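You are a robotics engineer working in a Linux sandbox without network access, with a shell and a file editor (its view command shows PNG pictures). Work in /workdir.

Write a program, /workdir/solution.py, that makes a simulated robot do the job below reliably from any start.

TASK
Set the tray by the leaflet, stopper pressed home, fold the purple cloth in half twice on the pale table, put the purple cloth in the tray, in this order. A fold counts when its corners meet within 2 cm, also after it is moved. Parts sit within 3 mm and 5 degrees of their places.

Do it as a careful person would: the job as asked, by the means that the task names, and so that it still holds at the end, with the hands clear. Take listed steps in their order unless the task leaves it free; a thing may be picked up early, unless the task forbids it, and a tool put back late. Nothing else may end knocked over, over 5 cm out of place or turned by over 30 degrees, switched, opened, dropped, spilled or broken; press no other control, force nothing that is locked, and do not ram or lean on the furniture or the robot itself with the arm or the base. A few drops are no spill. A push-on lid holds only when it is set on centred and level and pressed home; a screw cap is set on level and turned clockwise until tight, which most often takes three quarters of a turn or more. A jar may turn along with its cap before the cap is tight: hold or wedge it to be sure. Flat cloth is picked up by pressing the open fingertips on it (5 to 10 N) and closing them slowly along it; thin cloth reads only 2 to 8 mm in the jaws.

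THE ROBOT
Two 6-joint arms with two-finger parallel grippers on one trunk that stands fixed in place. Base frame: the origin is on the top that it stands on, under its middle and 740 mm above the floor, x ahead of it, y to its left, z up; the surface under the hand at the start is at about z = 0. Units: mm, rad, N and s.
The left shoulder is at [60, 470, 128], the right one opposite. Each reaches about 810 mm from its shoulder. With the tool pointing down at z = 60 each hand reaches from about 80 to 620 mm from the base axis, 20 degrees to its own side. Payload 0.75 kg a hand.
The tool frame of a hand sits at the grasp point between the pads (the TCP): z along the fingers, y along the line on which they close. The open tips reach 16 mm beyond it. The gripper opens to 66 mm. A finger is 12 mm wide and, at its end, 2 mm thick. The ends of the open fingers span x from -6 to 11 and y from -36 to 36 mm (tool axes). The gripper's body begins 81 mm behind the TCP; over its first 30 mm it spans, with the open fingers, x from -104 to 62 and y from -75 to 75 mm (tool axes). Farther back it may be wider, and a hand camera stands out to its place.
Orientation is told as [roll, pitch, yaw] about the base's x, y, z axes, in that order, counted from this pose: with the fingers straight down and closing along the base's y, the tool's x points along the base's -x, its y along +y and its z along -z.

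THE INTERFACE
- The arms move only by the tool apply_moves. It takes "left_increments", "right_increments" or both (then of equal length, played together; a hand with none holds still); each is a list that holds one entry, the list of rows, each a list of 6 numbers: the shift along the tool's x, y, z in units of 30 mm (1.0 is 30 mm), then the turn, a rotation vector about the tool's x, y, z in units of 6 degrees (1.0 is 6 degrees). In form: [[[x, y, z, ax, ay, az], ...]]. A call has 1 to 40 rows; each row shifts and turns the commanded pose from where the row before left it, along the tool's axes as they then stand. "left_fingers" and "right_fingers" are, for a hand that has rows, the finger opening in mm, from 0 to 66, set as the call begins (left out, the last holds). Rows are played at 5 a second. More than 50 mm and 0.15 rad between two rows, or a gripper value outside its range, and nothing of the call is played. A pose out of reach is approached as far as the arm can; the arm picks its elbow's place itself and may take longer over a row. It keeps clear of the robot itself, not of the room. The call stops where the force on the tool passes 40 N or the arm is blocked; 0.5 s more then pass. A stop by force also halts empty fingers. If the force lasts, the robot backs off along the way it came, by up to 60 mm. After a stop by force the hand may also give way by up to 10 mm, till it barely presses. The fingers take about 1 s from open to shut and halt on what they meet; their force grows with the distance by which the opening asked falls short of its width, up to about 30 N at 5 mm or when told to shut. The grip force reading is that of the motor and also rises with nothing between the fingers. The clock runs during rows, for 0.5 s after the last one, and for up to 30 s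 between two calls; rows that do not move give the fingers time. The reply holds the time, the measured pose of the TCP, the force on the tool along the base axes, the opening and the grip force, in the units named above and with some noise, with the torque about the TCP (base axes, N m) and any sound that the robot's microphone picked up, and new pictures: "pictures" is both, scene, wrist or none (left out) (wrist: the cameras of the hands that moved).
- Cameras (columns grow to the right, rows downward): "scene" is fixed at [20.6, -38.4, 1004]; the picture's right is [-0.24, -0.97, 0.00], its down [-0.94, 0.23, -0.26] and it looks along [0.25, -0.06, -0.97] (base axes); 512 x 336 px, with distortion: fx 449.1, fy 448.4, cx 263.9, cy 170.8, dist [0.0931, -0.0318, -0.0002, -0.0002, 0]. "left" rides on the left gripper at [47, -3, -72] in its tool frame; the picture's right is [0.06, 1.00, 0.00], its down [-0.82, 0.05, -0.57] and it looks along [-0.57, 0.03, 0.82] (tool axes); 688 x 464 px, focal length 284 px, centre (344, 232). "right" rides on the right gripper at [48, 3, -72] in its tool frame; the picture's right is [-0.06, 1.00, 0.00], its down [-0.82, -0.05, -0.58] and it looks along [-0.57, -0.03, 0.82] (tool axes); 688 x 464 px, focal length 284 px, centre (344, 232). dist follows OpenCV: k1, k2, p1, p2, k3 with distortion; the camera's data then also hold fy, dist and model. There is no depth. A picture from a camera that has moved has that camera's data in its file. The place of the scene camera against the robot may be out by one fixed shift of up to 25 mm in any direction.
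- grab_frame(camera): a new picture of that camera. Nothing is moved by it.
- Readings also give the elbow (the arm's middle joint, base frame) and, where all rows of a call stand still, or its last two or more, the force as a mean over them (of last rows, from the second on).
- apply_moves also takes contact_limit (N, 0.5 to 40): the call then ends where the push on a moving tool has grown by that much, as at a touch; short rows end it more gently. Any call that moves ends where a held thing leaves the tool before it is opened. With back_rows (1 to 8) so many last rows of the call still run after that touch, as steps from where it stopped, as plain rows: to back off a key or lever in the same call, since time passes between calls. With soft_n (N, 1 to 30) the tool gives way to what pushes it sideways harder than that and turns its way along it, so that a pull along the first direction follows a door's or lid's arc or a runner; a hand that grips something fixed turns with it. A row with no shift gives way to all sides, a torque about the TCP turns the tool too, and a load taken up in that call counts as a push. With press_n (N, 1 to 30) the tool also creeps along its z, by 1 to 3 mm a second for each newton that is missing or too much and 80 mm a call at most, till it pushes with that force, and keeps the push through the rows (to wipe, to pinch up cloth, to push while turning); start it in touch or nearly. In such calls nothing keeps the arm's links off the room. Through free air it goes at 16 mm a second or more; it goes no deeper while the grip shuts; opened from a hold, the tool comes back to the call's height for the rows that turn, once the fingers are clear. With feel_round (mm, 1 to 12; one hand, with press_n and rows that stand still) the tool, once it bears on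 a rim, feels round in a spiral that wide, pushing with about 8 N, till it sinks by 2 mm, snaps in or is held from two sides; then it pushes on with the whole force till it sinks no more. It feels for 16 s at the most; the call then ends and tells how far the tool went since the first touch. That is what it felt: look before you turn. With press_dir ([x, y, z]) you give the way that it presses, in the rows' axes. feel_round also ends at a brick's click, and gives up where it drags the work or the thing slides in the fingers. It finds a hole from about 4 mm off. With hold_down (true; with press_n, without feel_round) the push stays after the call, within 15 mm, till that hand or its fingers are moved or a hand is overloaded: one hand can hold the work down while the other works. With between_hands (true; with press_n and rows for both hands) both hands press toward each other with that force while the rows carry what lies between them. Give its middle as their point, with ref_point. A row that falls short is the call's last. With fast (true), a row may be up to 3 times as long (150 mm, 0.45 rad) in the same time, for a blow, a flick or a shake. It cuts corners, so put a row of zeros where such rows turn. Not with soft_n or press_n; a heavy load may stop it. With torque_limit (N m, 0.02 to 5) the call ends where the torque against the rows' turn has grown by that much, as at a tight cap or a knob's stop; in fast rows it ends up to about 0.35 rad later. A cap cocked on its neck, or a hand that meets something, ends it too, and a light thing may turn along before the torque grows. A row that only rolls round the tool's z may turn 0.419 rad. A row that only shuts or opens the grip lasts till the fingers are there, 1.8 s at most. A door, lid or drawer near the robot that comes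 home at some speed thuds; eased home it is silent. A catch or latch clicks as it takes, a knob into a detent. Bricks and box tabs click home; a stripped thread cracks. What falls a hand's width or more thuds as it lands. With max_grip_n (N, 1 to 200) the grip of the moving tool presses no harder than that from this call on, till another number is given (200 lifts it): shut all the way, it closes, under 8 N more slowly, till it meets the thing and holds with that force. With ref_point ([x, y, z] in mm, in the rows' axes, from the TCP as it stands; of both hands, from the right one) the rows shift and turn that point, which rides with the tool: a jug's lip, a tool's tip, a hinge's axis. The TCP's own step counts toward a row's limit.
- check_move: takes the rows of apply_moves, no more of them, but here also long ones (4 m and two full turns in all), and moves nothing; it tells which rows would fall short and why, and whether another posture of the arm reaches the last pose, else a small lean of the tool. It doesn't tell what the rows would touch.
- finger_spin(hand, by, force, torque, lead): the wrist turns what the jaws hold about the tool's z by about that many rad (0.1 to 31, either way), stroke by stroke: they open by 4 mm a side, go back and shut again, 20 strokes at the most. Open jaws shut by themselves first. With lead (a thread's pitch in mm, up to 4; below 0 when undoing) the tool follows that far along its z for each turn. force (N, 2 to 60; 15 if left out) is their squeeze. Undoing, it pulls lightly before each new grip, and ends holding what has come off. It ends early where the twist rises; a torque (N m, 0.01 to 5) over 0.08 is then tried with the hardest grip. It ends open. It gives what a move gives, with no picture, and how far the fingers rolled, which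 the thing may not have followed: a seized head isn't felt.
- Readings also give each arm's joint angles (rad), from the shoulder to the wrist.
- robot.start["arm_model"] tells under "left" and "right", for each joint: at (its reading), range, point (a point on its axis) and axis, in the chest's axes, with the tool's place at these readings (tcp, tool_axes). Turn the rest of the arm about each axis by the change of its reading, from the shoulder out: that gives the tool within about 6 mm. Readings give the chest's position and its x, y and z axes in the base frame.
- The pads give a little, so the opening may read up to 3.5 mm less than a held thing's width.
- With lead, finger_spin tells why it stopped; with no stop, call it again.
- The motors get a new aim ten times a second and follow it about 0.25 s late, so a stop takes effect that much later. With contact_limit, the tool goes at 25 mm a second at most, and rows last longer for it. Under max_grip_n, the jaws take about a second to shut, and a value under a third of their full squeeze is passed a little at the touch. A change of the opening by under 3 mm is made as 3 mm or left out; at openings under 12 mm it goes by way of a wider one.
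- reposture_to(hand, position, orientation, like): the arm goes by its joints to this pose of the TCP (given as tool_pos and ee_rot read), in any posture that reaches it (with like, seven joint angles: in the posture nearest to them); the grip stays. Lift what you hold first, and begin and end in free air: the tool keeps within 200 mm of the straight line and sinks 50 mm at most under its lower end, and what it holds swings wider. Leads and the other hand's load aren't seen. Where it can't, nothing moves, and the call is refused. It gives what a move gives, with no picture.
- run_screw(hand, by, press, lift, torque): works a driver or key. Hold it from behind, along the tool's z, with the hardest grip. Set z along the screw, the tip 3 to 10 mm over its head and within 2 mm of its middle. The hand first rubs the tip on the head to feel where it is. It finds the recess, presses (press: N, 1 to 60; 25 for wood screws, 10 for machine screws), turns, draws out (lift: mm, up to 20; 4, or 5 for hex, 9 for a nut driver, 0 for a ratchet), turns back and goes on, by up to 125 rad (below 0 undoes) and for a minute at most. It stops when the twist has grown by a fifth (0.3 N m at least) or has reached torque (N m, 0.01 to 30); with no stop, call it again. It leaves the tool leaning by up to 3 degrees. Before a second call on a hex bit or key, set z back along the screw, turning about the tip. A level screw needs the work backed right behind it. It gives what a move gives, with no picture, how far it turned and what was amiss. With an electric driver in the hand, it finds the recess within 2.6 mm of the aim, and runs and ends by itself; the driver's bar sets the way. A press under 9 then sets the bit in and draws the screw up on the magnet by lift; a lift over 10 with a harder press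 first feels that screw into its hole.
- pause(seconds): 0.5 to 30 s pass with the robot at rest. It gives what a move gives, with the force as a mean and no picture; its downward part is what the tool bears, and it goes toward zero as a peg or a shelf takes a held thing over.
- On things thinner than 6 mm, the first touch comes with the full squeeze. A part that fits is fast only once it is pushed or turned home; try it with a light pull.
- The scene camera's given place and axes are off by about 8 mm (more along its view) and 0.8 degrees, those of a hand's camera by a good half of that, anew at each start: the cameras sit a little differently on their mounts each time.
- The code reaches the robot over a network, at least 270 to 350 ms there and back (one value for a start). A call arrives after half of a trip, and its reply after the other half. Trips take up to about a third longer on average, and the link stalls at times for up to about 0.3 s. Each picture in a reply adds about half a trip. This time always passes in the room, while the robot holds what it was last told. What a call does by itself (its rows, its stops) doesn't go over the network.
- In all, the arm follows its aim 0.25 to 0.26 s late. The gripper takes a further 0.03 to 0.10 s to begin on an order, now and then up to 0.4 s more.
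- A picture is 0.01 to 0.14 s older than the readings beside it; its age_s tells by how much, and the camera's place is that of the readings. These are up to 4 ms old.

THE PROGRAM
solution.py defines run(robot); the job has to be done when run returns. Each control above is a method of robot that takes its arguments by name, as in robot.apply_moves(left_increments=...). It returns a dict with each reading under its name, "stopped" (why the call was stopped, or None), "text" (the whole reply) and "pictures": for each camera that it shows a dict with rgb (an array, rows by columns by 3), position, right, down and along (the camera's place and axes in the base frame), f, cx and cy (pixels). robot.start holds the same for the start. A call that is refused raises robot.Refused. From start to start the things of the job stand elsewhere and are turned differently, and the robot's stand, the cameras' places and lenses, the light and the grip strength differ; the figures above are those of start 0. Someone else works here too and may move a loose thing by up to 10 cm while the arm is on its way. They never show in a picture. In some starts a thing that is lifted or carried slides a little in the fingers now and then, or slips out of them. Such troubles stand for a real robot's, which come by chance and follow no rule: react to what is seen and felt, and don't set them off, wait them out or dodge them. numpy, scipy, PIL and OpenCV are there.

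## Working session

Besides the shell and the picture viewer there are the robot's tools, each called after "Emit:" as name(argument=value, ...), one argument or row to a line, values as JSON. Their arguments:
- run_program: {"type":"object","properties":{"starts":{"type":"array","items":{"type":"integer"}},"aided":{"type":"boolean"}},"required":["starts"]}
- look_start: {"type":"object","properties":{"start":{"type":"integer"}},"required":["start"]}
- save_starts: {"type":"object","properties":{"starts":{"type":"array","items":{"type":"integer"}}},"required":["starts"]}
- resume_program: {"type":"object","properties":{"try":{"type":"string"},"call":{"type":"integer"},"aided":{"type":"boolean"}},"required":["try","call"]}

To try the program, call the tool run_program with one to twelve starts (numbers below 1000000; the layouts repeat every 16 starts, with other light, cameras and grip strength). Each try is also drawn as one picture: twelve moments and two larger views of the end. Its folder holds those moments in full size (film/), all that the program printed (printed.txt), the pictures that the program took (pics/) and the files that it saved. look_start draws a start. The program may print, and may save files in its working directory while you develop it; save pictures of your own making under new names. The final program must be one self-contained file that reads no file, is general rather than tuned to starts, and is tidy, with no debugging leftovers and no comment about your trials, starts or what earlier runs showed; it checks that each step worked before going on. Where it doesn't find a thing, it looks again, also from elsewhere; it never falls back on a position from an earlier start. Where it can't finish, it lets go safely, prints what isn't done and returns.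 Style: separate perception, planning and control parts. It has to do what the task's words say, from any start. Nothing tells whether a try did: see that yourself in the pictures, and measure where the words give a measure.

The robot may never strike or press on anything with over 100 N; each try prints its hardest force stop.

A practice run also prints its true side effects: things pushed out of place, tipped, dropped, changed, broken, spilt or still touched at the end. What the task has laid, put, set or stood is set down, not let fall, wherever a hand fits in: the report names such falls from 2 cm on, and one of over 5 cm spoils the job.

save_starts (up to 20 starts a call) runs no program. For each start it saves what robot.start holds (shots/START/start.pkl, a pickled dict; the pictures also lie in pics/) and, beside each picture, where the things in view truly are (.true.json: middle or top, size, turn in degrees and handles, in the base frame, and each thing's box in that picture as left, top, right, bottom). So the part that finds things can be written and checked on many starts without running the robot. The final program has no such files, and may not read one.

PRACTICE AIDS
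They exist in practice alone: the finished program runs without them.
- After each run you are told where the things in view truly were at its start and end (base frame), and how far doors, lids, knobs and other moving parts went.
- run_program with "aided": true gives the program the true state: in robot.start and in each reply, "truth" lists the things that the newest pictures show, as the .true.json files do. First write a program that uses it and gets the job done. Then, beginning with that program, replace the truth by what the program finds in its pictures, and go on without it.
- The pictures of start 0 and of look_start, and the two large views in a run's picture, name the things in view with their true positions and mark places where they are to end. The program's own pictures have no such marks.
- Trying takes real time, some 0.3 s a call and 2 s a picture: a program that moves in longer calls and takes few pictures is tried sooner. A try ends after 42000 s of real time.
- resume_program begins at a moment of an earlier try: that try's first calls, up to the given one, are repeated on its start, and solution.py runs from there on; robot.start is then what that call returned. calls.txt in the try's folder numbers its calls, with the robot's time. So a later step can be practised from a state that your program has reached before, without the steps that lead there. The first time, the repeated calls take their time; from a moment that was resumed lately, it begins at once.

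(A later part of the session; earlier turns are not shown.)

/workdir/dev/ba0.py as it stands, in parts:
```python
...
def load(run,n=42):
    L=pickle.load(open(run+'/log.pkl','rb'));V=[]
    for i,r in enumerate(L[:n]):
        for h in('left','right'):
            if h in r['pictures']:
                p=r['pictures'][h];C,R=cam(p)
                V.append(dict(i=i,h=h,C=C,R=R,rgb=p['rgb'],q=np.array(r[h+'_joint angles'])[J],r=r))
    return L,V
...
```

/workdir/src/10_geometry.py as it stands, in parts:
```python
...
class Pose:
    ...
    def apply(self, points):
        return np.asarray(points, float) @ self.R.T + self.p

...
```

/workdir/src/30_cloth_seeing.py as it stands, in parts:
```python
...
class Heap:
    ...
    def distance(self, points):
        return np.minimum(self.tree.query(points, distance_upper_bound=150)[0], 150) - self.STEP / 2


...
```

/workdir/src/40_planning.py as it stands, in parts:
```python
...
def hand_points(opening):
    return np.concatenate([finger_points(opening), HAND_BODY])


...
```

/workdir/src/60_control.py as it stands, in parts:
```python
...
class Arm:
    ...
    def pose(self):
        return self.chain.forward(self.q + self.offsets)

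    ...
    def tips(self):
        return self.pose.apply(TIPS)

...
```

```bash
cd /workdir && cat src/60_control.py src/65_crew.py src/85_dev.py src/86_common.py dev/c2.py dev/dc1.py dev/dryc.py dev/wrap.py build.sh
```

```text
# =============================================================================
# Control: the two arms
# =============================================================================

class Arm:
    """One arm: its calibration, its latest readings and the pose it is commanded to."""

    def __init__(self, name, start):
        self.name = name
        self.chain = Chain(start["arm_model"][name], np.array(start["chest position"]))
        self.offsets = np.zeros(6)
        self.read(start)
        picture = start["pictures"][name]
        axes = Rotation.from_matrix(np.c_[picture["right"], picture["down"], picture["along"]])
        self.nominal_mount = self.pose.inverse() @ Pose(np.array(picture["position"], float),
                                                        axes.as_matrix())
        self.mount = self.nominal_mount
        self.drag = np.zeros(6)
        self.command = self.command_for(self.q, self.drag)
        self.goal = self.pose

    def read(self, reply):
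        axes = Rotation.from_euler("xyz", reply[self.name + "_ee_rot"]).as_matrix() @ TOOL_DOWN
        q = self.chain.inverse(Pose(np.array(reply[self.name + "_tool_pos"], float), axes))
        told = np.array(reply[self.name + "_joint angles"])[Chain.JOINTS]
        self.q = q if q is not None and np.abs(q - told).max() < 0.02 else told
        self.opening = reply[self.name + "_opening"]
        self.grip = reply[self.name + "_finger_force"]
        self.force = np.array(reply.get(self.name + "_mean force",
                                        reply[self.name + "_wrist_force"]))

    @property
    def pose(self):
        return self.chain.forward(self.q + self.offsets)

    @property
    def tips(self):
        return self.pose.apply(TIPS)

    def joints_for(self, pose):
        q = self.chain.inverse(pose)
        return None if q is None else q - self.offsets

    def margin(self, pose):
        """How far a pose is from the arm's limits and from swinging the elbow back, in rad."""
        q = self.joints_for(pose)
        if q is None:
            return -1.0
        elbow = self.chain.links(q)[2][2] - self.chain.shoulder
        outside = elbow[1] * np.sign(self.chain.shoulder[1])
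        return min(self.chain.margin(q), (70 - outside) / 300, (elbow[0] + 170) / 300)

    def bearing(self, point):
        """The heading from the shoulder to a point."""
        return heading(np.asarray(point)[:2] - self.chain.shoulder[:2])

    def lag(self, q):
        """How far the joints trail their command: by the arm's weight, and by friction."""
        _, axes, points = self.chain.links(q)
        outward = np.cross(axes[1], UP)
        upper, fore = (points[2] - points[1]) @ outward, (points[4] - points[2]) @ outward
        load = (2.2 * upper + 1.3 * fore) / 1000
        return (np.array([0, -22 * load, -0.02 * fore, 0, 0, 0]) / 1000,
                np.array([2.3, 8.7 + 11 * abs(load), 7.5, 2.5, 3.3, 3.5]) / 1000)

    def command_for(self, q, drag):
        sag, friction = self.lag(q)
        return q + sag + drag * friction

    def commands_for(self, poses):
        """Joint commands along a path, each leading by the friction that it has to overcome."""
        commands, drag, last = [], self.drag.copy(), self.q.copy()
        for pose in poses:
            q = self.joints_for(pose)
            if q is None or self.chain.margin(q) < 0.0 or self.margin(pose) < -0.05:
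                raise Setback(f"the {self.name} hand cannot reach {np.round(pose.p)}")
            moves = np.abs(q - last) > 0.0007
            drag[moves], last[moves] = np.sign(q - last)[moves], q[moves]
            commands.append(self.command_for(q, drag))
        return commands

    def rows_for(self, commands):
        rows, last = [], self.chain.forward(self.command)
        for command in commands:
            pose = self.chain.forward(command)
            step = last.inverse() @ pose
            rows.append([*map(float, step.p / 30), *map(float, turn_vector(step.R) / np.radians(6))])
            last = pose
        return rows

    def rebase(self, before, played):
        """After a free move, works out from the readings where in its dead band each joint is."""
        if played:
            change = played[-1] - played[max(len(played) - 3, 0)] if len(played) > 2 else 0 * before
            moved = self.q - before
            sliding = (np.abs(moved) > 0.0015) & (change * moved >= 0)
            sag, friction = self.lag(self.q)
            lag = (played[-1] - self.q - sag) / friction
            self.drag = np.where(sliding, np.sign(moved), np.clip(lag, -1, 1))
        else:
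            self.drag = np.zeros(6)
        self.command = self.command_for(self.q, self.drag)

    def view(self, picture):
        centre = np.array([picture["cx"], picture["cy"]]) - 0.5
        return View(self.name, picture["rgb"], picture["f"], centre, self.pose @ self.mount,
                    self.pose, self.q, self.opening)

    def corrected(self, view):
        """An earlier view with its poses by the present calibration."""
        tool = self.chain.forward(view.q + self.offsets)
        return replace(view, tool=tool, camera=tool @ self.mount)


class Rig:
    """Moves the arms along paths of true tool poses and takes their pictures."""

    MAX_ROWS = 40

    def __init__(self, robot):
        self.robot = robot
        self.arms = {hand: Arm(hand, robot.start) for hand in HANDS}
        self.reply = robot.start
        self.sounds = []

    def _sample(self, paths, step):
        """Cuts the hands' paths into rows that are played together."""
        poses = {hand: [] for hand in paths}
        last = {hand: self.arms[hand].pose for hand in paths}
        for k in range(max(map(len, paths.values()))):
            goals = {hand: path[min(k, len(path) - 1)] for hand, path in paths.items()}
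            count = int(np.ceil(max(
                max(dist(last[hand].p, goal.p) / step,
                    between(self.arms[hand], last[hand], goal, 1)[1] / 0.125, 0.1)
                for hand, goal in goals.items())))
            for hand, goal in goals.items():
                poses[hand] += [between(self.arms[hand], last[hand], goal, (i + 1) / count)[0]
                                for i in range(count)]
            last = goals
        return poses

    def _within_row_limits(self, commands):
        """Splits the rows that the allowance for friction has made too long."""
        result = {hand: [self.arms[hand].command] for hand in commands}
        for row in zip(*commands.values()):
            parts = 1
            for hand, command in zip(commands, row):
                chain = self.arms[hand].chain
                step = chain.forward(result[hand][-1]).inverse() @ chain.forward(command)
                size = max(np.linalg.norm(step.p) / 48, np.linalg.norm(turn_vector(step.R)) / 0.145)
                parts = max(parts, int(np.ceil(size)))
            for hand, command in zip(commands, row):
                result[hand] += list(np.linspace(result[hand][-1], command, parts + 1)[1:])
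        return {hand: list_[1:] for hand, list_ in result.items()}

    def _send(self, rows, fingers=None, **options):
        for hand in rows:
            options[hand + "_increments"] = [rows[hand]]
            if fingers and hand in fingers:
                options[hand + "_fingers"] = float(fingers[hand])
        self.reply = self.robot.apply_moves(**options)
        for arm in self.arms.values():
            arm.read(self.reply)
        self.sounds += [line for line in self.reply["text"].splitlines() if "heard" in line]
        return self.reply["stopped"] or ("out of reach" if "out of reach" in self.reply["text"]
                                         else None)

    def move(self, paths, step=35.0, rest=1, touching=False, fingers=None, **options):
        """Plays a path (a pose or a list of poses) per hand. Returns why it stopped, or None."""
        paths = {hand: path if isinstance(path, list) else [path] for hand, path in paths.items()}
        commands = {hand: self.arms[hand].commands_for(poses)
                    for hand, poses in self._sample(paths, step).items()}
        commands = {hand: list_ + list_[-1:] * rest
                    for hand, list_ in self._within_row_limits(commands).items()}
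        for first in range(0, len(next(iter(commands.values()))), self.MAX_ROWS):
            part = {hand: list_[first:first + self.MAX_ROWS] for hand, list_ in commands.items()}
            before = {hand: self.arms[hand].q for hand in part}
            stop = self._send({hand: self.arms[hand].rows_for(part[hand]) for hand in part},
                              fingers, **options)
            for hand in part:
                arm = self.arms[hand]
                arm.goal, arm.command = paths[hand][-1], part[hand][-1]
                if stop or not touching:
                    arm.rebase(before[hand], None if stop else part[hand][:len(part[hand]) - rest])
            if stop:
                return stop
        return None

    def settle(self, goals, tolerance=0.8, tries=4):
        """Nudges the hands until they are where they should be."""
        for _ in range(tries):
            off = {hand: goal for hand, goal in goals.items()
                   if dist(self.arms[hand].pose.p, goal.p) > tolerance}
            if not off or self.move(off):
                return

    def fingers(self, openings, rows=3, **options):
        return self._send({hand: [[0.0] * 6] * rows for hand in openings}, openings, **options)

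    def press(self, hand, force, rows=15):
        """Pushes along the fingers with a force, for a few seconds."""
        self._send({hand: [[0.0] * 6] * rows}, press_n=force)
        self.arms[hand].rebase(None, None)

    def picture(self, hand):
        """The view that came with the last reply."""
        return self.arms[hand].view(self.reply["pictures"][hand])

    def look(self, hand):
        return self.arms[hand].view(self.robot.grab_frame(camera=hand)["pictures"][hand])


# =============================================================================
# Control: looking round and travelling
# =============================================================================

# Survey poses of the left hand: x, y, z, yaw, lean and its heading. The right hand mirrors them.
SURVEY = [(340, 170, 190, -0.3, 0.45, -0.4), (240, 150, 250, -0.7, 0.25, -0.7),
          (170, 190, 240, 0.1, 0.0, 0.0), (300, 265, 240, -0.3, 0.3, -0.2),
          (290, 350, 230, -1.5, 0.0, 0.0), (400, 330, 190, -1.0, 0.3, -1.4),
          (340, 290, 240, 0.5, 0.15, -2.2), (320, 170, 160, 0.4, 0.45, -0.1)]
SECOND_SURVEY = [(330, 160, 175, -0.9, 0.4, -0.2), (280, 180, 200, 0.5, 0.35, -0.2),
                 (210, 150, 220, -1.3, 0.15, -1.0), (290, 230, 220, -0.9, 0.3, -0.6),
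                 (380, 340, 200, -0.2, 0.1, -0.8), (360, 240, 180, -0.6, 0.4, -0.5)]


class Crew:
    """Both arms together with what they know of the room."""

    def __init__(self, robot):
        self.rig = Rig(robot)
        self.arms = self.rig.arms
        self.room = None

    def look_round(self, poses):
        views = []
        for x, y, z, yaw, lean, toward in poses:
            self.rig.move({hand: Pose(np.array([x, side * y - 30.0, z]),
                                      hand_axes(side * yaw, lean, side * toward))
                           for hand, side in SIDE.items()},
                          fingers=dict.fromkeys(HANDS, FULL_OPEN), pictures="wrist")
            views += [self.rig.picture(hand) for hand in HANDS]
            [keep(v, "survey") for v in views[-2:]]  #D
        return views

    def calibrate(self):
        """Finds the true poses of hands and cameras, and the leaflet. Returns the views taken."""
        views = []
        for poses in (SURVEY, SECOND_SURVEY):
            views += self.look_round(poses)
            fit = Calibration(views, {hand: arm.chain for hand, arm in self.arms.items()},
                              {hand: arm.nominal_mount for hand, arm in self.arms.items()})
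            good = fit.solve()
            leaflet = None if fit.points is None else Leaflet.through(fit.points)
            say("cal", good, leaflet, len(fit.points), fit.doubt[:, 3:5].max(0) * 1000)  #D
            if good and leaflet:
                break
        if not leaflet:
            raise Unfinished("the leaflet cannot be seen")
        for hand, arm in self.arms.items():
            arm.offsets, arm.mount = fit.result(hand)
        save_cal(self.rig, "cal.pkl")  #D
        self.room = Room(leaflet)
        return [self.arms[view.hand].corrected(view) for view in views]

    def map_room(self, views):
        """Notes the tray, the board and the two heaps of cloth."""
        room = self.room
        room.tray, rings = find_tray(views)
        room.parts.update(rings)
        room.board = find_board(views)
        room.shirt = Heap(views, [shirt_pixels(view) for view in views], (40, 640, 180, 760), 125, 9)
        self.map_cloth(views)

    def map_cloth(self, views):
        self.room.cloth = Heap(views, [cloth_pixels(view)[0] for view in views], TABLE_AREA, 80, 2)

    def survey(self, poses=SURVEY):
        """Looks at the whole table again."""
        self.park(*HANDS)
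        views = self.look_round(poses)
        self.map_room(views)
        return views

    def travel(self, hand, goal, held=None, opening=None, but=(), **options):
        """Takes a hand to a pose by a clear route. Returns why it stopped early, or None."""
        arm = self.arms[hand]
        points = hand_points(max(arm.opening, opening or 0))
        if held:
            points, but = np.concatenate([points, held.surface()]), [held.shape, *but]
        return self.rig.move({hand: route(self.room, arm, goal, points, but)},
                             step=35 if held else 45,
                             fingers=None if opening is None else {hand: opening}, **options)

    def park(self, *hands):
        """Takes hands out of the way, each to its own side."""
        for hand in hands:
            goal = Pose(np.array([310.0, SIDE[hand] * 430, 215]), hand_axes(-0.3 * SIDE[hand]))
            if dist(self.arms[hand].pose.p, goal.p) > 20:
                self.travel(hand, goal)

    def look(self, hand, pose, **options):
        self.travel(hand, pose, pictures="wrist", rest=2, **options)
        keep(self.rig.picture(hand), "look")  #D
        return self.rig.picture(hand)

    def inspect(self, hand, pose, **options):
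        """Pictures of the spot at a pose's finger tips: from both sides, then from behind it."""
        arm, points = self.arms[hand], hand_points(FULL_OPEN)
        stands = [Pose(pose.apply((-20, aside, -75)), pose.R) for aside in (45, -45)]
        stands = [stand for stand in stands if arm.margin(stand) > 0.05
                  and self.room.clearance(stand.apply(points)).min() > 8]
        return [self.look(hand, stand, **options) for stand in stands + [backed_off(pose, 60)]]

    def press_down(self, hand, pose, lag, deepest=9.0):
        """Lowers a hand to a pose and on until it trails by `lag`. Returns its height over the pose."""
        arm, depth = self.arms[hand], lag + 0.5
        while True:
            stop = self.rig.move({hand: pose.shifted(-depth * UP)}, step=4, touching=True)
            height = arm.pose.p[2] - pose.p[2]
            if stop or height + depth > lag or depth >= deepest:
                return height
            depth = min(lag + 1.5 - height, deepest)

    def put_everything_down(self):
        """Lowers whatever the hands hold until it bears, lets go and draws back."""
        holding = [hand for hand, arm in self.arms.items() if arm.grip > 8 and arm.opening > 0.8]
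        for hand in holding:
            arm = self.arms[hand]
            while arm.tips[2] > 6:
                goal = raised(arm, arm.pose.shifted(-min(arm.tips[2] - 3, 12) * UP), 0)
                if arm.margin(goal) < 0.02 or self.rig.move({hand: goal}, step=6, touching=True):
                    break
                if arm.pose.p[2] - goal.p[2] > 4:
                    break
            self.rig.fingers({hand: min(arm.opening + 25, FULL_OPEN)})
        for hand, arm in self.arms.items():
            if arm.tips[2] < 100:
                self.rig.move({hand: raised(arm, backed_off(arm.pose, 25), 110)}, step=15)


import pickle, os, time, sys
DEV = dict(n=0, views=[], log=[])
def keep(view, tag=""):
    DEV["n"] += 1
    name = f"d{DEV['n']:03d}_{tag}_{view.hand}"
    cv2.imwrite(name + ".png", view.rgb[:, :, ::-1])
    d = {k: getattr(view, k) for k in ("hand", "f", "centre", "q", "opening")}; d["camera"] = (view.camera.p, view.camera.R); d["tool"] = (view.tool.p, view.tool.R)
    d["name"] = name; d["truth"] = DEV.get("truth"); d["clock"] = DEV.get("clock")
    DEV["views"].append(d)
    pickle.dump(DEV["views"], open("views.pkl", "wb"))
    return view
class Spy:
    def __init__(s, robot): s.r = robot; s.start = robot.start; s.Refused = robot.Refused; s.note(robot.start); s.n = 0
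    def note(s, r):
        if r.get("truth"): DEV["truth"] = {**(DEV.get("truth") or {}), **{t["name"]: t for t in r["truth"]}}
        if "clock" in r: DEV["clock"] = r["clock"]
    def __getattr__(s, k):
        f = getattr(s.r, k)
        def g(*a, **kw):
            r = f(*a, **kw); s.note(r); DEV["log"].append((k, kw, {a_: b for a_, b in r.items() if a_ not in ("pictures", "text")})); s.n += 1; DEV["calls"] = s.n
            if r.get("stopped") or "out of reach" in r["text"]: say("  [stop]", r.get("stopped"), [l for l in r["text"].split("\n") if "out of reach" in l])
            for l in r["text"].split("\n"):
                if "sound" in l or "heard" in l: say("  [snd]", l)
            return r
        return g
np.set_printoptions(precision=1, suppress=True, linewidth=200)
def fmt(x):
    if isinstance(x, (tuple, list)): return "(" + " ".join(map(fmt, x)) + ")"
    if isinstance(x, (float, np.floating)): return f"{x:.3g}"
    if isinstance(x, np.ndarray): return "[" + " ".join(f"{v:.1f}" if abs(v) < 30 else f"{v:.0f}" for v in x.ravel()) + "]"
    return str(x)
def say(*a):
    open("log.txt", "a").write(f"{DEV.get('calls')} t={DEV.get('clock') or 0:.0f} " + " ".join(map(fmt, a)) + "\n")
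    if DEV.get("echo"): print(" ".join(map(fmt, a)))


def dump(): pickle.dump(DEV["log"], open("log.pkl", "wb"))
def save_cal(rig, name): pickle.dump({h: (a.offsets, a.mount.p, a.mount.R, a.nominal_mount.p, a.nominal_mount.R) for h, a in rig.arms.items()}, open(name, "wb"))
def load_cal(rig, name):
    for h, (o, p, R, p0, R0) in pickle.load(open(name, "rb")).items(): rig.arms[h].offsets, rig.arms[h].mount = o, Pose(p, R)
def scene(rig, tag=""):
    DEV["n"] += 1
    cv2.imwrite(f"d{DEV['n']:03d}_{tag}_scene.png", rig.robot.grab_frame(camera="scene")["pictures"]["scene"]["rgb"][:, :, ::-1])
def corners(): return np.array(DEV["truth"]["purple cloth"]["own_corners"])
def cl():
    t = (DEV.get("truth") or {}).get("purple cloth")
    return t and "cloth " + " ".join("(%d %d %d)" % tuple(c) for c in t['own_corners']) + f" open {t['lies_open']} top {t['top_z']:.0f}"


def resumed(robot, cal):
    real = robot.start
    robot.start = pickle.load(open("/workdir/shots/0/start.pkl", "rb"))
    rig = Rig(robot); load_cal(rig, f"/workdir/runs/{cal}/cal.pkl")
    rig.reply = real if "left_tool_pos" in real else robot.pause(seconds=0.5)
    for a in rig.arms.values(): a.read(rig.reply); a.rebase(None, None); a.goal = a.pose
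    return rig
NAMES = {"flask": "teal flask", "stopper": "cork stopper", "bowl": "dipping bowl"}
def show(p):
    if p is None: return "None"
    t = (DEV.get("truth") or {}).get(NAMES.get(p.shape.name))
    return f"{p.shape.name} {fmt(p.centre)} tilt {np.degrees(p.tilt):.0f} sup {p.support:.2f}" + (f" | err {fmt(p.centre - t['centre'])} {t['tilt']}" if t else "")
def room_state(crew):
    r = crew.room
    return dict(leaflet=(r.leaflet.foot, r.leaflet.slant), tray=(r.tray.size, r.tray.centre, r.tray.yaw), board=(r.board.size, r.board.centre, r.board.yaw), shirt=r.shirt.tree.data, parts={s.name: (p.centre, p.axis, p.support) for s, p in r.parts.items()})
def resumed_crew(robot, run):
    crew = Crew.__new__(Crew); crew.rig = resumed(robot, run); crew.arms = crew.rig.arms; d = pickle.load(open(f"/workdir/runs/{run}/room.pkl", "rb"))
    shirt = Heap.__new__(Heap); shirt.tree = cKDTree(d["shirt"])
    crew.room = Room(Leaflet(*d["leaflet"]), Slab(*d["tray"]), Slab(*d["board"]), shirt, None, {s: Part(s, *d["parts"][s.name]) for s in [*SEATS, *RINGS]})
    return crew
def show_top(top, tag="top", marks=(), box=(40, 560, -420, 330)):
    im = top.rgb[:, :, ::-1].copy()
    for p in (top.outline - top.CORNER).astype(int): im[p[0], p[1]] = (0, 255, 255)
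    x0, x1, y0, y1 = box
    im = np.ascontiguousarray(im[x0:x1, int(y0 - top.CORNER[1]):int(y1 - top.CORNER[1])][::-1, ::-1])
    px = lambda c: (int(y1 - 1 - c[1]), int(x1 - 1 - c[0]))
    if DEV.get("truth") and "purple cloth" in DEV["truth"]:
        for k, c in enumerate(corners()):
            cv2.circle(im, px(c), 2, (0, 255, 0), -1); cv2.putText(im, f"{k}", px(c + [3, -3, 0]), 0, .45, (0, 255, 0), 1)
    for m in marks: cv2.drawMarker(im, px(m), (0, 0, 255), cv2.MARKER_TILTED_CROSS, 8)
    for x in range(100, 600, 100): cv2.putText(im, str(x), (0, x1 - x + 4), 0, .35, (0, 255, 255), 1)
    for y in range(-400, 400, 100): cv2.putText(im, str(y), (y1 - y - 12, 10), 0, .35, (0, 255, 255), 1)
    DEV["n"] += 1; cv2.imwrite(f"d{DEV['n']:03d}_{tag}.png", im)

def run(robot):
    robot = Spy(robot); crew = Crew(robot); views = crew.calibrate(); crew.map_room(views)
    work, cw = TrayWork(crew, views), ClothWork(crew)
    work.set_tray(cw.move_off); say("TRAY SET", cw.centre); pickle.dump(room_state(crew), open("room.pkl", "wb"))
    crew.park(*HANDS); crew.room.cloth = None
    top = cw.overview("start")
    cw.find_side(*cw.find_diagonal(top)); cw.lay_flat(-1)
    top = cw.overview("lay1"); cw.lay_again(top, 1)
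    top = cw.overview("lay2"); cw.lay_again(top, -1)
    top = cw.overview("lay3")
exec(open('/workdir/dev/dryc.py').read())
def job(cw):
    top = cw.overview("start"); cw.find_side(*cw.find_diagonal(top)); cw.lay_flat(-1)
    top = cw.overview("lay1"); cw.lay_again(top, 1)
    top = cw.overview("lay2"); cw.lay_again(top, -1)
each(job)
import sys; __name__ = "x"
exec(open('/workdir/dev/dry.py').read())
def show_top(*a, **k): pass
_TV = TopView
def fake_top(poly):
    t = _TV.__new__(_TV); m = np.zeros(_TV.SIZE, np.uint8); cv2.fillPoly(m, [(np.array(poly) - _TV.CORNER)[:, ::-1].astype(np.int32)], 1)
    t.cloth = m > 0; t.depth = ndimage.distance_transform_edt(t.cloth); t.outline = max(cv2.findContours(m, 0, 1)[0], key=len)[:, 0, ::-1] + _TV.CORNER; return t
POLY = [None]
def TopView(views, level=0): return fake_top(POLY[0])
DEV["clock"] = 0
def wrapm(name, after):
    f = getattr(ClothWork, name)
    def g(s, *a, **k): r = f(s, *a, **k); after(s, *a, **k); return r
    setattr(ClothWork, name, g)
def a1(s, h): p = s.arms[h].tips[:2]; d = SIDE[h]; POLY[0] = p + np.array([(0, 0), (RNG.choice([70, 30]), -200 * d), (0, -365 * d), (-50, -200 * d)])
def a2(s, half, length, start, end, height, bodies):
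    y = s.centre[1]; w = np.sign(end - start)
    POLY[0] = [(end, y + half), (end - 230, y), (end, y - half)] if length < 250 else [(end + 15 * w, y + 142), (end - 275 * w, y + 142), (end - 275 * w, y - 142), (end + 15 * w, y - 142)]
wrapm("stretch_out", a1); wrapm("lay_with_both", a2); RNG = np.random.default_rng(1)
def hands_gap(crew):
    a, b = (crew.arms[h].pose.apply(hand_points(crew.arms[h].opening)) for h in HANDS); return cKDTree(a).query(b)[0].min()
def watch(crew):
    send = crew.rig._send; worst = [999, 999]
    def f(rows, fingers=None, **o):
        n = len(next(iter(rows.values())))
        for k in range(n):
            r = send({h: v[k:k + 1] for h, v in rows.items()}, fingers, **o)
            if k % 2 == 0 or k == n - 1:
                g = hands_gap(crew), min(crew.room.clearance(a.pose.apply(hand_points(a.opening))).min() for a in crew.arms.values())
                for i in (0, 1):
                    if g[i] < worst[i]: worst[i] = round(g[i]); worst.append((i, [q.name for q in traceback.extract_stack()][2:-2]))
        return r
    crew.rig._send = f; return worst
def ready(k):
    crew, T = fake_crew(k); w = TrayWork.__new__(TrayWork); w.room = crew.room
    for s in SEATS: crew.room.parts[s] = w.home(s)
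    POLY[0] = np.array(T["purple cloth"]["corners"])[:, :2]; crew.park(*HANDS); crew.room.cloth = None; return crew
def each(job):
  for k in eval(sys.argv[1]):
    try:
        crew = ready(k); worst = watch(crew); cw = ClothWork(crew); job(cw)
        print(k, "ok", cw.centre, crew.rig.robot.rows, worst[:2], [[w[1] for w in worst[2:] if w[0] == i][-1] for i in (0, 1) if worst[i] < (25, 5)[i]])
    except Exception as e: print(k, "EXC", repr(e), [f.name + ":" + str(f.lineno) for f in traceback.extract_tb(e.__traceback__)][2:])
_run = run
def run(robot):
    import traceback
    try: _run(robot)
    except Exception as e:
        open("trace.txt", "w").write(traceback.format_exc()); print("EXC", repr(e), [f.name + ":" + str(f.lineno) for f in traceback.extract_tb(e.__traceback__)][2:])
#!/bin/sh
# usage: build.sh dev/main.py  (dev build)
cd /workdir; cat src/[0-8]*.py "$1" dev/wrap.py > solution.py; python3 -m py_compile solution.py
```

```bash
cd /workdir && cat src/70_tray_work.py; cat src/10_geometry.py
```

```text
# =============================================================================
# Control: setting the tray
# =============================================================================

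SURE = 0.42         # support from which a fit is believed


class TrayWork:
    """Puts flask, stopper and bowl in their places, as the leaflet shows them."""

    def __init__(self, crew, views):
        self.crew, self.rig, self.arms, self.room = crew, crew.rig, crew.arms, crew.room
        self.stopper_tight = self.looked_twice = False
        self.cloth_moves = 0
        self.note_parts(views)

    # ---- finding -------------------------------------------------------------

    def note_part(self, views, shape, area=TABLE_AREA):
        """Records where the views show a part; if they do not show it, it is forgotten."""
        def allowed(points):
            return (self.room.leaflet.distance(points) > 5) & (np.hypot(*points.T[:2]) > 58)

        found = [find_part(views, shape, area, allowed)]
        if SEATS[shape] in self.room.parts:
            home = self.home(shape)
            found.append(refit(nearest_views(views, home.centre), home, 4))
        self.room.parts.pop(shape, None)
        part = max(filter(None, found), key=lambda part: part.support, default=None)
        if part and part.support > 0.2:
            self.room.parts[shape] = part
        say("found", show(part))  #D
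        return bool(part) and part.support > SURE

    def note_parts(self, views):
        for shape in SEATS:
            self.note_part(views, shape)

    def search(self, shape, views):
        """Looks for a part that is not where it was: near that place, then on the whole table."""
        x, y = self.room.parts[shape].centre[:2]
        if not self.note_part(views, shape, (x - 140, x + 140, y - 140, y + 140)):
            self.note_parts(self.crew.survey())

    def home(self, shape):
        seat = self.room.parts[SEATS[shape]]
        foot = seat.top - 10 * UP if shape is STOPPER else seat.foot
        return Part(shape, foot + shape.height / 2 * UP)

    def is_seated(self, shape):
        """Whether a part was last seen upright in its seat."""
        part = self.room.parts.get(shape)
        if not part or part.support < SURE or SEATS[shape] not in self.room.parts:
            return False
        off = part.centre - self.home(shape).centre
        aside, above, tilt = (4.0, 9.0, 0.25) if shape is STOPPER else (3.0, 5.5, 0.08)
        return np.hypot(*off[:2]) < aside and off[2] < above and part.tilt < tilt

    # ---- taking and putting --------------------------------------------------

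    def holds(self, hand, grasp):
        return abs(self.arms[hand].opening + 1.5 - grasp.width) < 4.5

    def keep_holding(self, hand, grasp):
        if not self.holds(hand, grasp):
            raise Setback("a part has slipped out of the fingers")

    def take(self, hand, part, grasp):
        """Grips and lifts a part. Returns it in tool axes, or None after noting where it is now."""
        arm, shape = self.arms[hand], part.shape
        self.crew.park(OTHER[hand])
        views = self.crew.inspect(hand, grasp.pose, opening=FULL_OPEN)
        seen = refit(views, part)
        say("seen", hand, show(seen), "last", refit(views[-1:], seen, 2).support)  #D
        if min(seen.support, refit(views[-1:], seen, 2).support) < min(SURE, 0.7 * part.support):
            self.search(shape, views[-1:])
            return None
        self.room.parts[shape] = seen
        if angle_between(seen.axis, part.axis) > 0.2 or self.is_seated(shape):
            return None
        pose = holding_pose(part.moved(grasp.pose.inverse()), seen, grasp.pose.R)
        near = backed_off(pose, min(shape.height / 2 + 18, 45))
        self.rig.move({hand: near}, fingers={hand: grasp.opening}, rest=2)
        self.rig.settle({hand: near}, 1.0, 3)
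        stop = self.rig.move({hand: pose}, step=8)
        self.rig.settle({hand: pose}, 0.9, 2)
        if not stop and dist(arm.pose.p, pose.p) < 4:
            held = seen.moved(arm.pose.inverse())
            self.rig.fingers({hand: 0})
            say("gripped", arm.pose.p - pose.p, arm.opening, arm.grip)  #D
            if self.holds(hand, grasp):
                self.rig.move({hand: arm.pose.shifted(25 * UP)}, step=10, pictures="wrist")
            if self.holds(hand, grasp):
                return self.see_held(hand, Part(shape, held.centre * (1, 0, 1),
                                                unit(held.axis * (1, 0, 1))))
        say("take failed", stop, arm.pose.p - pose.p, arm.opening)  #D
        self.let_go(hand, grasp)
        self.check(hand, shape)
        return None

    def see_held(self, hand, held):
        """How a part sits in the fingers by now, from the picture of the last move."""
        seen = held_part(self.rig.picture(hand), held)
        keep(self.rig.picture(hand), "held"); say("held", seen.centre - held.centre, np.degrees(seen.axis - held.axis), seen.support)  #D
        return seen if seen.support > 0.3 else held

    def let_go(self, hand, grasp):
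        arm = self.arms[hand]
        self.rig.fingers({hand: min(arm.opening + 8, grasp.opening)}, rows=2)
        self.rig.fingers({hand: grasp.opening}, rows=1)
        self.rig.move({hand: backed_off(arm.pose, 55)}, step=15)

    def lower(self, hand, held, grasp, target, exactly):
        """Sets a held part down from just above a target until it bears.

        Returns the part in tool axes and how far above the target it has stopped.
        """
        arm = self.arms[hand]
        for _ in range(3):
            self.keep_holding(hand, grasp)
            self.rig.move({hand: holding_pose(held, target, arm.pose.R).shifted(15 * UP)},
                          step=15, pictures="wrist")
            self.keep_holding(hand, grasp)
            before, held = held, self.see_held(hand, held)
            if dist(before.foot, held.foot) < 3:
                break
        pose = holding_pose(held, target, arm.pose.R)
        for height, tolerance in ((13, 0.6), (6, 1.5))[not exactly:]:
            self.rig.move({hand: pose.shifted(height * UP)}, step=4)
            self.rig.settle({hand: pose.shifted(height * UP)}, tolerance)
        height = self.crew.press_down(hand, pose, 1.8)
        say("lowered", arm.pose.p - pose.p, arm.force, arm.opening)  #D
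        return held, height

    def put_home(self, hand, held, grasp):
        """Tries to set a held part into its seat. Returns the part in tool axes, and the outcome."""
        arm, shape, kind = self.arms[hand], held.shape, SEATS[held.shape]
        for _ in range(3):
            pose = placement(self.room, arm, held, self.home(shape), grasp.opening)[0]
            if pose is None or angle_between(pose.R[:, 2], -UP) > 0.7:
                break
            seat = refit(self.crew.inspect(hand, pose, held=held), self.room.parts[kind])
            say("seat", show(seat), seat.centre - self.room.parts[kind].centre)  #D
            self.keep_holding(hand, grasp)
            if seat.support < SURE or seat.tilt > 0.08:
                break
            self.room.parts[kind] = seat
            held, height = self.lower(hand, held, grasp, self.home(shape), True)
            if height < (7 if shape is STOPPER else 4) or self.snapped():
                return held, True
            self.rig.move({hand: arm.pose.shifted(15 * UP)}, step=8)
        return held, False

    def put_down(self, hand, held, grasp, targets):
        """Sets a held part on the table at the first target that the arm can reach."""
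        arm = self.arms[hand]
        for target in targets:
            pose = placement(self.room, arm, held, target, grasp.opening)[0]
            if pose:
                self.crew.travel(hand, pose.shifted(25 * UP), held)
                return self.lower(hand, held, grasp, target, False)[0]
        raise Setback(f"there is no room to put the {held.shape.name} down")

    def check(self, hand, shape):
        """Looks at a part from where the hand has drawn back to, and from one side."""
        arm = self.arms[hand]
        self.rig.fingers({hand: FULL_OPEN}, rows=2, pictures="wrist")
        views = [self.rig.picture(hand)]
        keep(views[0], "check")  #D
        stands = [Pose(arm.pose.apply((-20, aside, -15)), arm.pose.R) for aside in (50, -50)]
        views += [self.crew.look(hand, stand) for stand in stands if arm.margin(stand) > 0.05][:2]
        seen = refit(views, self.room.parts[shape])
        say("check", show(seen), seen.centre - self.home(shape).centre)  #D
        if seen.support > SURE:
            self.room.parts[shape] = seen
        else:
            self.search(shape, views)

    def snapped(self):
        """Whether the stopper has been heard to snap in since it was last taken."""
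        self.stopper_tight |= any("snap" in sound for sound in self.rig.sounds)
        return self.stopper_tight

    # ---- the steps -----------------------------------------------------------

    def move_part(self, part, move):
        hand, grasp, shape = move.hand, move.grasp, part.shape
        homeward = dist(move.target.centre, self.home(shape).centre) < 1
        held = self.take(hand, part, grasp)
        if not held:
            return
        if shape is STOPPER:
            self.rig.sounds, self.stopper_tight = [], False
        held, seated = self.put_home(hand, held, grasp) if homeward else (held, False)
        if not seated:
            spots = relay_spots(self.room, self.arms, shape)
            held = self.put_down(hand, held, grasp, [move.target] * (not homeward)
                                 + [Part.resting(shape, spot, 0) for spot in spots])
        self.room.parts[shape] = held.moved(self.arms[hand].pose)
        self.let_go(hand, grasp)
        if homeward and not seated:
            self.note_parts(self.crew.survey())
        else:
            self.check(hand, shape)

    def press_stopper(self):
        """Presses the stopper with the shut finger tips, and feels whether it is home."""
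        arm, top = self.arms["right"], self.room.parts[STOPPER].top
        pose = tips_at(top, hand_axes(arm.bearing(top)))
        self.crew.travel("right", pose.shifted(25 * UP), opening=8)
        self.rig.settle({"right": pose.shifted(8 * UP)})
        self.crew.press_down("right", pose, 1.5)
        self.rig.press("right", 26)
        proud = arm.tips[2] - self.home(STOPPER).top[2]
        self.stopper_tight = self.snapped() or proud < 3.2
        say("pressed", arm.pose.p - pose.p, arm.force, proud, self.stopper_tight)  #D
        self.rig.move({"right": pose.shifted(55 * UP)}, step=10)
        self.check("right", STOPPER)

    def next_part(self):
        """The first part in the leaflet's order that is not yet in its place, or None."""
        return next((shape for shape in SEATS if not self.is_seated(shape)
                     or shape is STOPPER and not self.snapped()), None)

    def under_cloth(self, part, move):
        """Whether the cloth hides a part, lies on it or is in the way of the fingers."""
        if not part:
            return True
        rim = part.centre[:2] + (part.shape.radius + 6) * along(np.linspace(0, 2 * np.pi, 16))
        around = np.mean(self.room.cloth.distance(at_level(rim, 3)) < 2)
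        return around > 0.5 or around > 0 and (not move or move.grasp.in_cloth or part.support < SURE)

    def advance(self, shape, move_cloth):
        """Does the next thing that a part needs."""
        if self.is_seated(shape):
            return self.press_stopper()
        part = self.room.parts.get(shape)
        move = part and plan_move(self.room, self.arms, part, self.home(shape))
        say("plan", shape.name, move and (move.hand, move.merit, move.grasp.width, move.grasp.in_cloth, move.grasp.pose.yaw, move.grasp.pose.R[:, 2], move.target.centre, move.target.tilt))  #D
        if not part and not self.looked_twice:
            self.looked_twice = True
            self.note_parts(self.crew.survey(SECOND_SURVEY))
        elif self.under_cloth(part, move) and self.cloth_moves < 4:
            self.cloth_moves, self.looked_twice = self.cloth_moves + 1, False
            move_cloth(part)
            self.note_parts(self.crew.survey())
        elif move:
            self.move_part(part, move)
        else:
            raise Setback(f"the {shape.name} cannot be " + ("taken" if part else "found"))

    def set_tray(self, move_cloth):
        """Works through the leaflet. `move_cloth` takes the cloth off a part."""
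        for attempt in range(36):
            shape = self.next_part()
            if shape is None:
                return
            try:
                self.advance(shape, move_cloth)
            except Setback:
                say("SETBACK", sys.exc_info()[1])  #D
                self.crew.put_everything_down()
                self.note_parts(self.crew.survey((SURVEY, SECOND_SURVEY)[attempt % 2]))
        raise Unfinished(f"the {shape.name} is not in its place")


import itertools
from dataclasses import dataclass, field, replace
from functools import cached_property

import cv2
import numpy as np
from scipy import ndimage
from scipy.spatial import cKDTree
from scipy.spatial.transform import Rotation

HANDS = ("left", "right")
UP = np.array([0.0, 0.0, 1.0])
TOOL_DOWN = np.diag([-1.0, 1.0, -1.0])


class Unfinished(Exception):
    """A step could not be done, even after looking and trying again."""


class Setback(Unfinished):
    """One attempt has failed; another may succeed."""


# =============================================================================
# Geometry and kinematics
# =============================================================================

def unit(v):
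    v = np.asarray(v, float)
    return v / np.maximum(np.linalg.norm(v, axis=-1, keepdims=True), 1e-9)


def dist(a, b):
    return float(np.linalg.norm(np.subtract(a, b)))


def at(xy, z):
    return np.array([xy[0], xy[1], z], float)


def heading(v):
    return float(np.arctan2(v[1], v[0]))


def along(angle):
    return np.stack([np.cos(angle), np.sin(angle)], -1)


def angle_between(a, b):
    return float(np.arccos(np.clip(unit(a) @ unit(b), -1, 1)))


def lattice(*axes):
    return np.stack(np.meshgrid(*axes, indexing="ij"), -1).reshape(-1, len(axes))


def at_level(points, z):
    return np.concatenate([points, np.full(np.shape(points)[:-1] + (1,), z)], -1)


def wrap(angle, period=2 * np.pi):
    return (angle + period / 2) % period - period / 2


def turn(vector):
    return cv2.Rodrigues(np.asarray(vector, float))[0]


def turn_vector(matrix):
    return Rotation.from_matrix(matrix).as_rotvec()


def swing(a, b):
    """The smallest turn that takes direction a to direction b."""
    axis = np.cross(a, b)
    if np.linalg.norm(axis) < 1e-6:
        axis = np.cross(a, [0.6, 0.8, 0.0])
    return turn(unit(axis) * angle_between(a, b))


def skew(v):
    half = np.zeros(v.shape[:-1] + (3, 3))
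    half[..., 0, 1], half[..., 0, 2], half[..., 1, 2] = -v[..., 2], v[..., 1], -v[..., 0]
    return half - np.swapaxes(half, -1, -2)


def hand_axes(yaw, lean=0.0, toward=None):
    """Tool axes with the fingers down, their tips swung by `lean` toward a heading."""
    toward = yaw if toward is None else toward
    return turn(lean * at(along(toward - np.pi / 2), 0)) @ turn(yaw * UP) @ TOOL_DOWN


@dataclass
class Pose:
    p: np.ndarray
    R: np.ndarray

    def __matmul__(self, other):
        return Pose(self.p + self.R @ other.p, self.R @ other.R)

    def inverse(self):
        return Pose(-self.R.T @ self.p, self.R.T)

    def apply(self, points):
        return np.asarray(points, float) @ self.R.T + self.p

    def shifted(self, offset):
        return Pose(self.p + offset, self.R)

    @property
    def yaw(self):
        return heading(self.R[:, 1]) - np.pi / 2


class Chain:
    """Kinematics of one arm, built from the robot's own description of it."""

    JOINTS = [0, 1, 3, 4, 5, 6]

    def __init__(self, model, chest):
        readings = np.array(model["at"])[self.JOINTS]
        axes = unit(np.array(model["axis"])[self.JOINTS])
        points = np.array(model["point"])[self.JOINTS] + chest
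        frame, self.axes, self.points = Pose(np.zeros(3), np.eye(3)), [], []
        for reading, axis, point in zip(readings, axes, points):
            self.axes.append(np.round(frame.R @ axis))
            self.points.append(frame.apply(point))
            frame = frame @ self._hinge(axis, point, -reading)
        self.tcp = frame.apply(np.array(model["tcp"]) + chest)
        self.signs = np.sum(self.axes, axis=1)
        self.limits = np.array(model["range"])[self.JOINTS]
        self.shoulder = self.points[1]

    @staticmethod
    def _hinge(axis, point, angle):
        rotation = turn(axis * angle)
        return Pose(point - rotation @ point, rotation)

    def links(self, q):
        """The tool's pose, and the axis and a point of each joint."""
        frame, axes, points = Pose(np.zeros(3), np.eye(3)), [], []
        for angle, axis, point in zip(q, self.axes, self.points):
            axes.append(frame.R @ axis)
            points.append(frame.apply(point))
            frame = frame @ self._hinge(axis, point, angle)
        return Pose(frame.apply(self.tcp), frame.R), np.array(axes), np.array(points)

    def forward(self, q):
        return self.links(q)[0]

    def inverse(self, pose):
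        """Joint angles with the elbow up, or None if the arm is too short."""
        shoulder, elbow, wrist = self.points[1], self.points[2], self.points[4]
        goal = pose.p - pose.R[:, 2] * (self.tcp[2] - wrist[2]) - shoulder
        upper, fore = elbow - shoulder, wrist - elbow
        a, b = np.linalg.norm(upper), np.linalg.norm(fore)
        cosine = (goal @ goal - a * a - b * b) / (2 * a * b)
        if abs(cosine) > 1:
            return None
        bend, kink = np.arccos(cosine), np.arctan2(upper[0], upper[2])
        bearing = heading(goal)
        pitch = (np.arctan2(np.hypot(*goal[:2]), goal[2]) - kink
                 - np.arctan2(b * np.sin(bend), a + b * cosine))
        rest = (turn(bearing * UP) @ turn([0, pitch + bend + kink, 0])).T @ pose.R
        return self.signs * [bearing, pitch, bend + kink, np.arctan2(rest[1, 2], rest[0, 2]),
                             np.arccos(np.clip(rest[2, 2], -1, 1)),
                             np.arctan2(rest[2, 1], -rest[2, 0])]

    def margin(self, q):
        """How far a posture is from joint limits and singularities, in rad."""
        if q is None:
            return -1.0
        return min((q - self.limits[:, 0]).min(), (self.limits[:, 1] - q).min(),
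                   q[2] - 0.36, q[4] - 0.2)
```

```bash
cd /workdir && ls shots/0 shots/0/* | head -20; cat mont.py; python3 - <<'E'
import json,glob
for k in range(16):
    f=glob.glob(f'shots/{k}/**/*scene*.true.json',recursive=True)
    d=json.load(open(f[0]))
    L=d if isinstance(d,list) else d.get('things',d)
    for t in L:
        if 'purple' in t['name']: print(k,{a:b for a,b in t.items() if a in('own_corners','lies_open','top_z','size')})
E
```

```text
shots/0/start.pkl

shots/0:
pics
start.pkl

shots/0/pics:
000_left.json
000_left.png
000_left.true.json
000_right.json
000_right.png
000_right.true.json
000_scene.json
000_scene.png
000_scene.true.json
import sys,cv2,numpy as np
def mont(ims,cols,scale=1.0,labels=None):
    ims=[cv2.resize(i,None,fx=scale,fy=scale,interpolation=cv2.INTER_CUBIC if scale>1 else cv2.INTER_AREA) if scale!=1 else i.copy() for i in ims]
    h=max(i.shape[0] for i in ims);w=max(i.shape[1] for i in ims)
    rows=(len(ims)+cols-1)//cols
    out=np.zeros((rows*h,cols*w,3),np.uint8)
    for k,i in enumerate(ims):
        if labels: cv2.putText(i,str(labels[k]),(5,20),0,0.6,(0,255,0),2)
        out[(k//cols)*h:(k//cols)*h+i.shape[0],(k%cols)*w:(k%cols)*w+i.shape[1]]=i
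    return out
if __name__=='__main__':
    out,cols,scale=sys.argv[1],int(sys.argv[2]),float(sys.argv[3])
    fs=sys.argv[4:]
    cv2.imwrite(out,mont([cv2.imread(f) for f in fs],cols,scale,[f.split('/')[-1][:-4] for f in fs]))
0 {'top_z': 65.0, 'own_corners': [[407.0, 13.0, 3.0], [388.0, -100.0, 1.0], [336.0, 37.0, 21.0], [369.0, 97.0, 2.0]], 'lies_open': 0.22}
1 {'top_z': 75.0, 'own_corners': [[395.0, 30.0, 1.0], [414.0, -93.0, 1.0], [374.0, 37.0, 5.0], [337.0, 88.0, 49.0]], 'lies_open': 0.23}
2 {'top_z': 72.0, 'own_corners': [[344.0, 39.0, 3.0], [346.0, -89.0, 1.0], [331.0, 1.0, 36.0], [295.0, 84.0, 1.0]], 'lies_open': 0.26}
3 {'top_z': 60.0, 'own_corners': [[378.0, 50.0, 1.0], [365.0, -74.0, 1.0], [311.0, 62.0, 22.0], [327.0, 128.0, 2.0]], 'lies_open': 0.23}
4 {'top_z': 63.0, 'own_corners': [[288.0, 1.0, 1.0], [295.0, -132.0, 1.0], [258.0, 7.0, 9.0], [216.0, 64.0, 1.0]], 'lies_open': 0.24}
5 {'top_z': 62.0, 'own_corners': [[336.0, -20.0, 2.0], [343.0, -150.0, 1.0], [275.0, 8.0, 34.0], [270.0, 65.0, 4.0]], 'lies_open': 0.24}
6 {'top_z': 56.0, 'own_corners': [[377.0, -7.0, 3.0], [376.0, -104.0, 1.0], [297.0, 26.0, 27.0], [298.0, 79.0, 4.0]], 'lies_open': 0.25}
7 {'top_z': 84.0, 'own_corners': [[357.0, 130.0, 1.0], [363.0, 2.0, 1.0], [303.0, 122.0, 20.0], [353.0, 172.0, 35.0]], 'lies_open': 0.28}
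8 {'top_z': 63.0, 'own_corners': [[431.0, 1.0, 3.0], [444.0, -118.0, 1.0], [374.0, 3.0, 26.0], [368.0, 70.0, 3.0]], 'lies_open': 0.24}
9 {'top_z': 61.0, 'own_corners': [[352.0, 116.0, 1.0], [363.0, -17.0, 1.0], [349.0, 108.0, 25.0], [283.0, 172.0, 2.0]], 'lies_open': 0.22}
10 {'top_z': 59.0, 'own_corners': [[395.0, 35.0, 3.0], [408.0, -83.0, 1.0], [328.0, 22.0, 43.0], [338.0, 103.0, 44.0]], 'lies_open': 0.21}
11 {'top_z': 57.0, 'own_corners': [[363.0, 110.0, 1.0], [337.0, -11.0, 1.0], [326.0, 122.0, 30.0], [320.0, 204.0, 3.0]], 'lies_open': 0.24}
12 {'top_z': 62.0, 'own_corners': [[392.0, -30.0, 1.0], [415.0, -149.0, 1.0], [367.0, -34.0, 39.0], [349.0, 47.0, 1.0]], 'lies_open': 0.24}
13 {'top_z': 67.0, 'own_corners': [[383.0, 25.0, 1.0], [370.0, -79.0, 1.0], [313.0, 38.0, 23.0], [337.0, 105.0, 1.0]], 'lies_open': 0.24}
14 {'top_z': 62.0, 'own_corners': [[336.0, -8.0, 2.0], [360.0, -130.0, 1.0], [275.0, -9.0, 20.0], [278.0, 52.0, 1.0]], 'lies_open': 0.25}
15 {'top_z': 58.0, 'own_corners': [[376.0, 73.0, 1.0], [347.0, -47.0, 13.0], [302.0, -66.0, 1.0], [290.0, 110.0, 1.0]], 'lies_open': 0.31}
```

```bash
cd /workdir && cat dev/dry.py | head -60; cat >> dev/dryc.py <<'E'
def culprit(crew):
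    r = crew.room; out = []
    for h, a in crew.arms.items():
        P = a.pose.apply(hand_points(a.opening))
        d = dict(pole=(np.hypot(P[:, 0], P[:, 1]) - np.where(P[:, 2] < 110, 48, 28)).min(), leaf=r.leaflet.distance(P).min(), tray=r.tray.distance(P).min(), board=r.board.distance(P).min(), shirt=r.shirt.distance(P).min())
        k = min(d, key=d.get); out.append((d[k], h, k, a.tips.round()))
    return min(out, key=lambda o: o[0])[1:]
E
sed -i 's/worst.append((i, \[q.name for q in traceback.extract_stack()\]\[2:-2\]))/worst.append((i, [q.name for q in traceback.extract_stack()][3:-2] + [culprit(crew)]))/' dev/dryc.py; time python3 dev/dc1.py "range(0,16,2)" q 2>&1 | cut -c1-250
```

```text
exec(open('/workdir/dev/lib.py').read())
import json, traceback
os.chdir('/tmp')
def keep(v, tag=""): return v
quiet = len(sys.argv) > 2
_say = say; DEV['echo'] = 1
def say(*a):
    if not quiet or a[0] == "plan" and a[1] in sys.argv[2]: _say(*a)
def truth(k):
    T = {}
    for c in ("scene", "left", "right"):
        for t in json.load(open(f'/workdir/shots/{k}/pics/000_{c}.true.json'))["things"]: T[t["name"]] = t
    return T
def fake_heap(t, h):
    H = Heap.__new__(Heap); c = np.array(t["corners"])[:, :2]; g = lattice(np.arange(0, 700, 8.), np.arange(-400, 700, 8.))
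    d = np.array([cv2.pointPolygonTest(c.astype(np.float32), tuple(map(float, p)), True) for p in g]); H.base = g[d > 0]
    H.tree = cKDTree(np.concatenate([at_level(g[(d > 0) & (10 + 1.3 * d > z)], z) for z in np.arange(3., h, 8)])); return H
def fake_crew(k):
    T = truth(k); crew = Crew(Mock(k)); L = T["leaflet"]; sl = -np.tan(np.radians(L["yaw"] + 90))
    room = crew.room = Room(Leaflet(L["centre"][0] - 96 - sl * L["centre"][1], sl))
    t = T["compress tray"]; room.tray = Slab((300, 210, 22), np.array(t["centre"][:2]), np.radians(t["yaw"]))
    if "small board" in T: t = T["small board"]; room.board = Slab((120, 220, 8), np.array(t["centre"][:2]), np.radians(t["yaw"]))
    room.cloth = fake_heap(T["purple cloth"], 80)
    if "yellow t-shirt" in T: room.shirt = fake_heap(T["yellow t-shirt"], 125)
    for s, pl in RINGS.items(): room.parts[s] = Part.resting(s, room.tray.point(*pl), 8); room.parts[s].support = .7
    for s in SEATS:
        t = T.get(NAMES[s.name]); 
        if t: a = np.radians(t["tilt"]); room.parts[s] = Part(s, np.array(t["centre"]), at(np.sin(a) * along(np.radians(t["yaw"])), np.cos(a)), .7)
    return crew, T
if __name__ == "__main__":
    def refit(views, part, reach=8): return replace(part, support=.7)
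    def held_part(view, guess): return replace(guess, support=.7)
    TrayWork.note_parts = TrayWork.note_part = lambda *a, **k: None
    _take = TrayWork.take
    def take(s, hand, part, grasp):
        m = s.rig.robot; m.width = grasp.width - 1.5; return _take(s, hand, part, grasp)
    TrayWork.take = take
    _pd = Crew.press_down; Crew.press_down = lambda s, h, p, lag, d=0: _pd(s, h, p.shifted(2.3 * UP), lag, 0) * 0
    _am = Mock.apply_moves
    def am(s, **kw):
        for h in HANDS:
            if kw.get(h + "_fingers") == 0: kw[h + "_fingers"] = getattr(s, "width", 2)
        return _am(s, **kw)
    Mock.apply_moves = am
    for k in eval(sys.argv[1]):
        crew, T = fake_crew(k); print("== layout", k); t0 = time.time()
        try:
            for p in SURVEY + SECOND_SURVEY + SURVEY[:1]:
                crew.look_round([p])
                for a in crew.arms.values():
                    g = crew.room.clearance(a.pose.apply(hand_points(66))).min()
                    if g < 15: print("survey gap", p, g)
            w = TrayWork(crew, []); crew.map_room = lambda v: None
            def mc(part): print("  move cloth"); crew.room.cloth = fake_heap(dict(corners=[[300, -50, 0], [400, -50, 0], [400, -150, 0], [300, -150, 0]]), 60)
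            w.set_tray(mc)
            print("  ok rows", crew.rig.robot.rows, "t %.0f" % (time.time() - t0))
        except Exception as e: print("  EXC", repr(e), [f.name + ":" + str(f.lineno) for f in traceback.extract_tb(e.__traceback__)][1:])
0 ok [275. -35.] 1024 [26, -13] [['lay_again', 'lay_flat', 'g', 'lay_with_both', 'carry', ('left', 'pole', array([ 75.,  91., 292.]))]]
2 ok [275.  -5.] 1020 [24, 5] [['lay_flat', 'g', 'lay_with_both', 'carry', ('left', 'board', array([355., 130., 129.]))]]
4 ok [275. -50.] 1018 [26, -27] [['lay_again', 'lay_flat', 'g', 'lay_with_both', 'carry', ('left', 'pole', array([ 75.,  76., 260.]))]]
6 ok [275.   5.] 1014 [24, 5] [['lay_flat', 'g', 'lay_with_both', 'carry', ('left', 'board', array([355., 140., 129.]))]]
8 ok [275.   0.] 982 [24, 10] [['lay_flat', 'g', 'lay_with_both', 'carry', ('left', 'board', array([355., 135., 129.]))]]
10 ok [275. -10.] 1027 [24, 1] [['lay_flat', 'g', 'lay_with_both', 'carry', ('left', 'board', array([355., 125., 129.]))], ['lay_again', 'lay_flat', 'g', 'lay_with_both', 'carry', ('left', 'pole', array([ 75., 116., 260.]))]]
12 ok [275. -60.] 1025 [27, -18] [['lay_again', 'lay_flat', 'g', 'lay_with_both', 'carry', ('left', 'pole', array([ 75.,  66., 260.]))]]
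14 ok [270.6 -10. ] 1003 [24, 1] [['lay_flat', 'g', 'lay_with_both', 'carry', ('left', 'board', array([351., 125., 129.]))], ['lay_again', 'lay_flat', 'g', 'lay_with_both', 'carry', ('left', 'pole', array([ 75., 116., 276.]))]]
real	0m23.552s
user	0m22.073s
sys	0m0.323s
```

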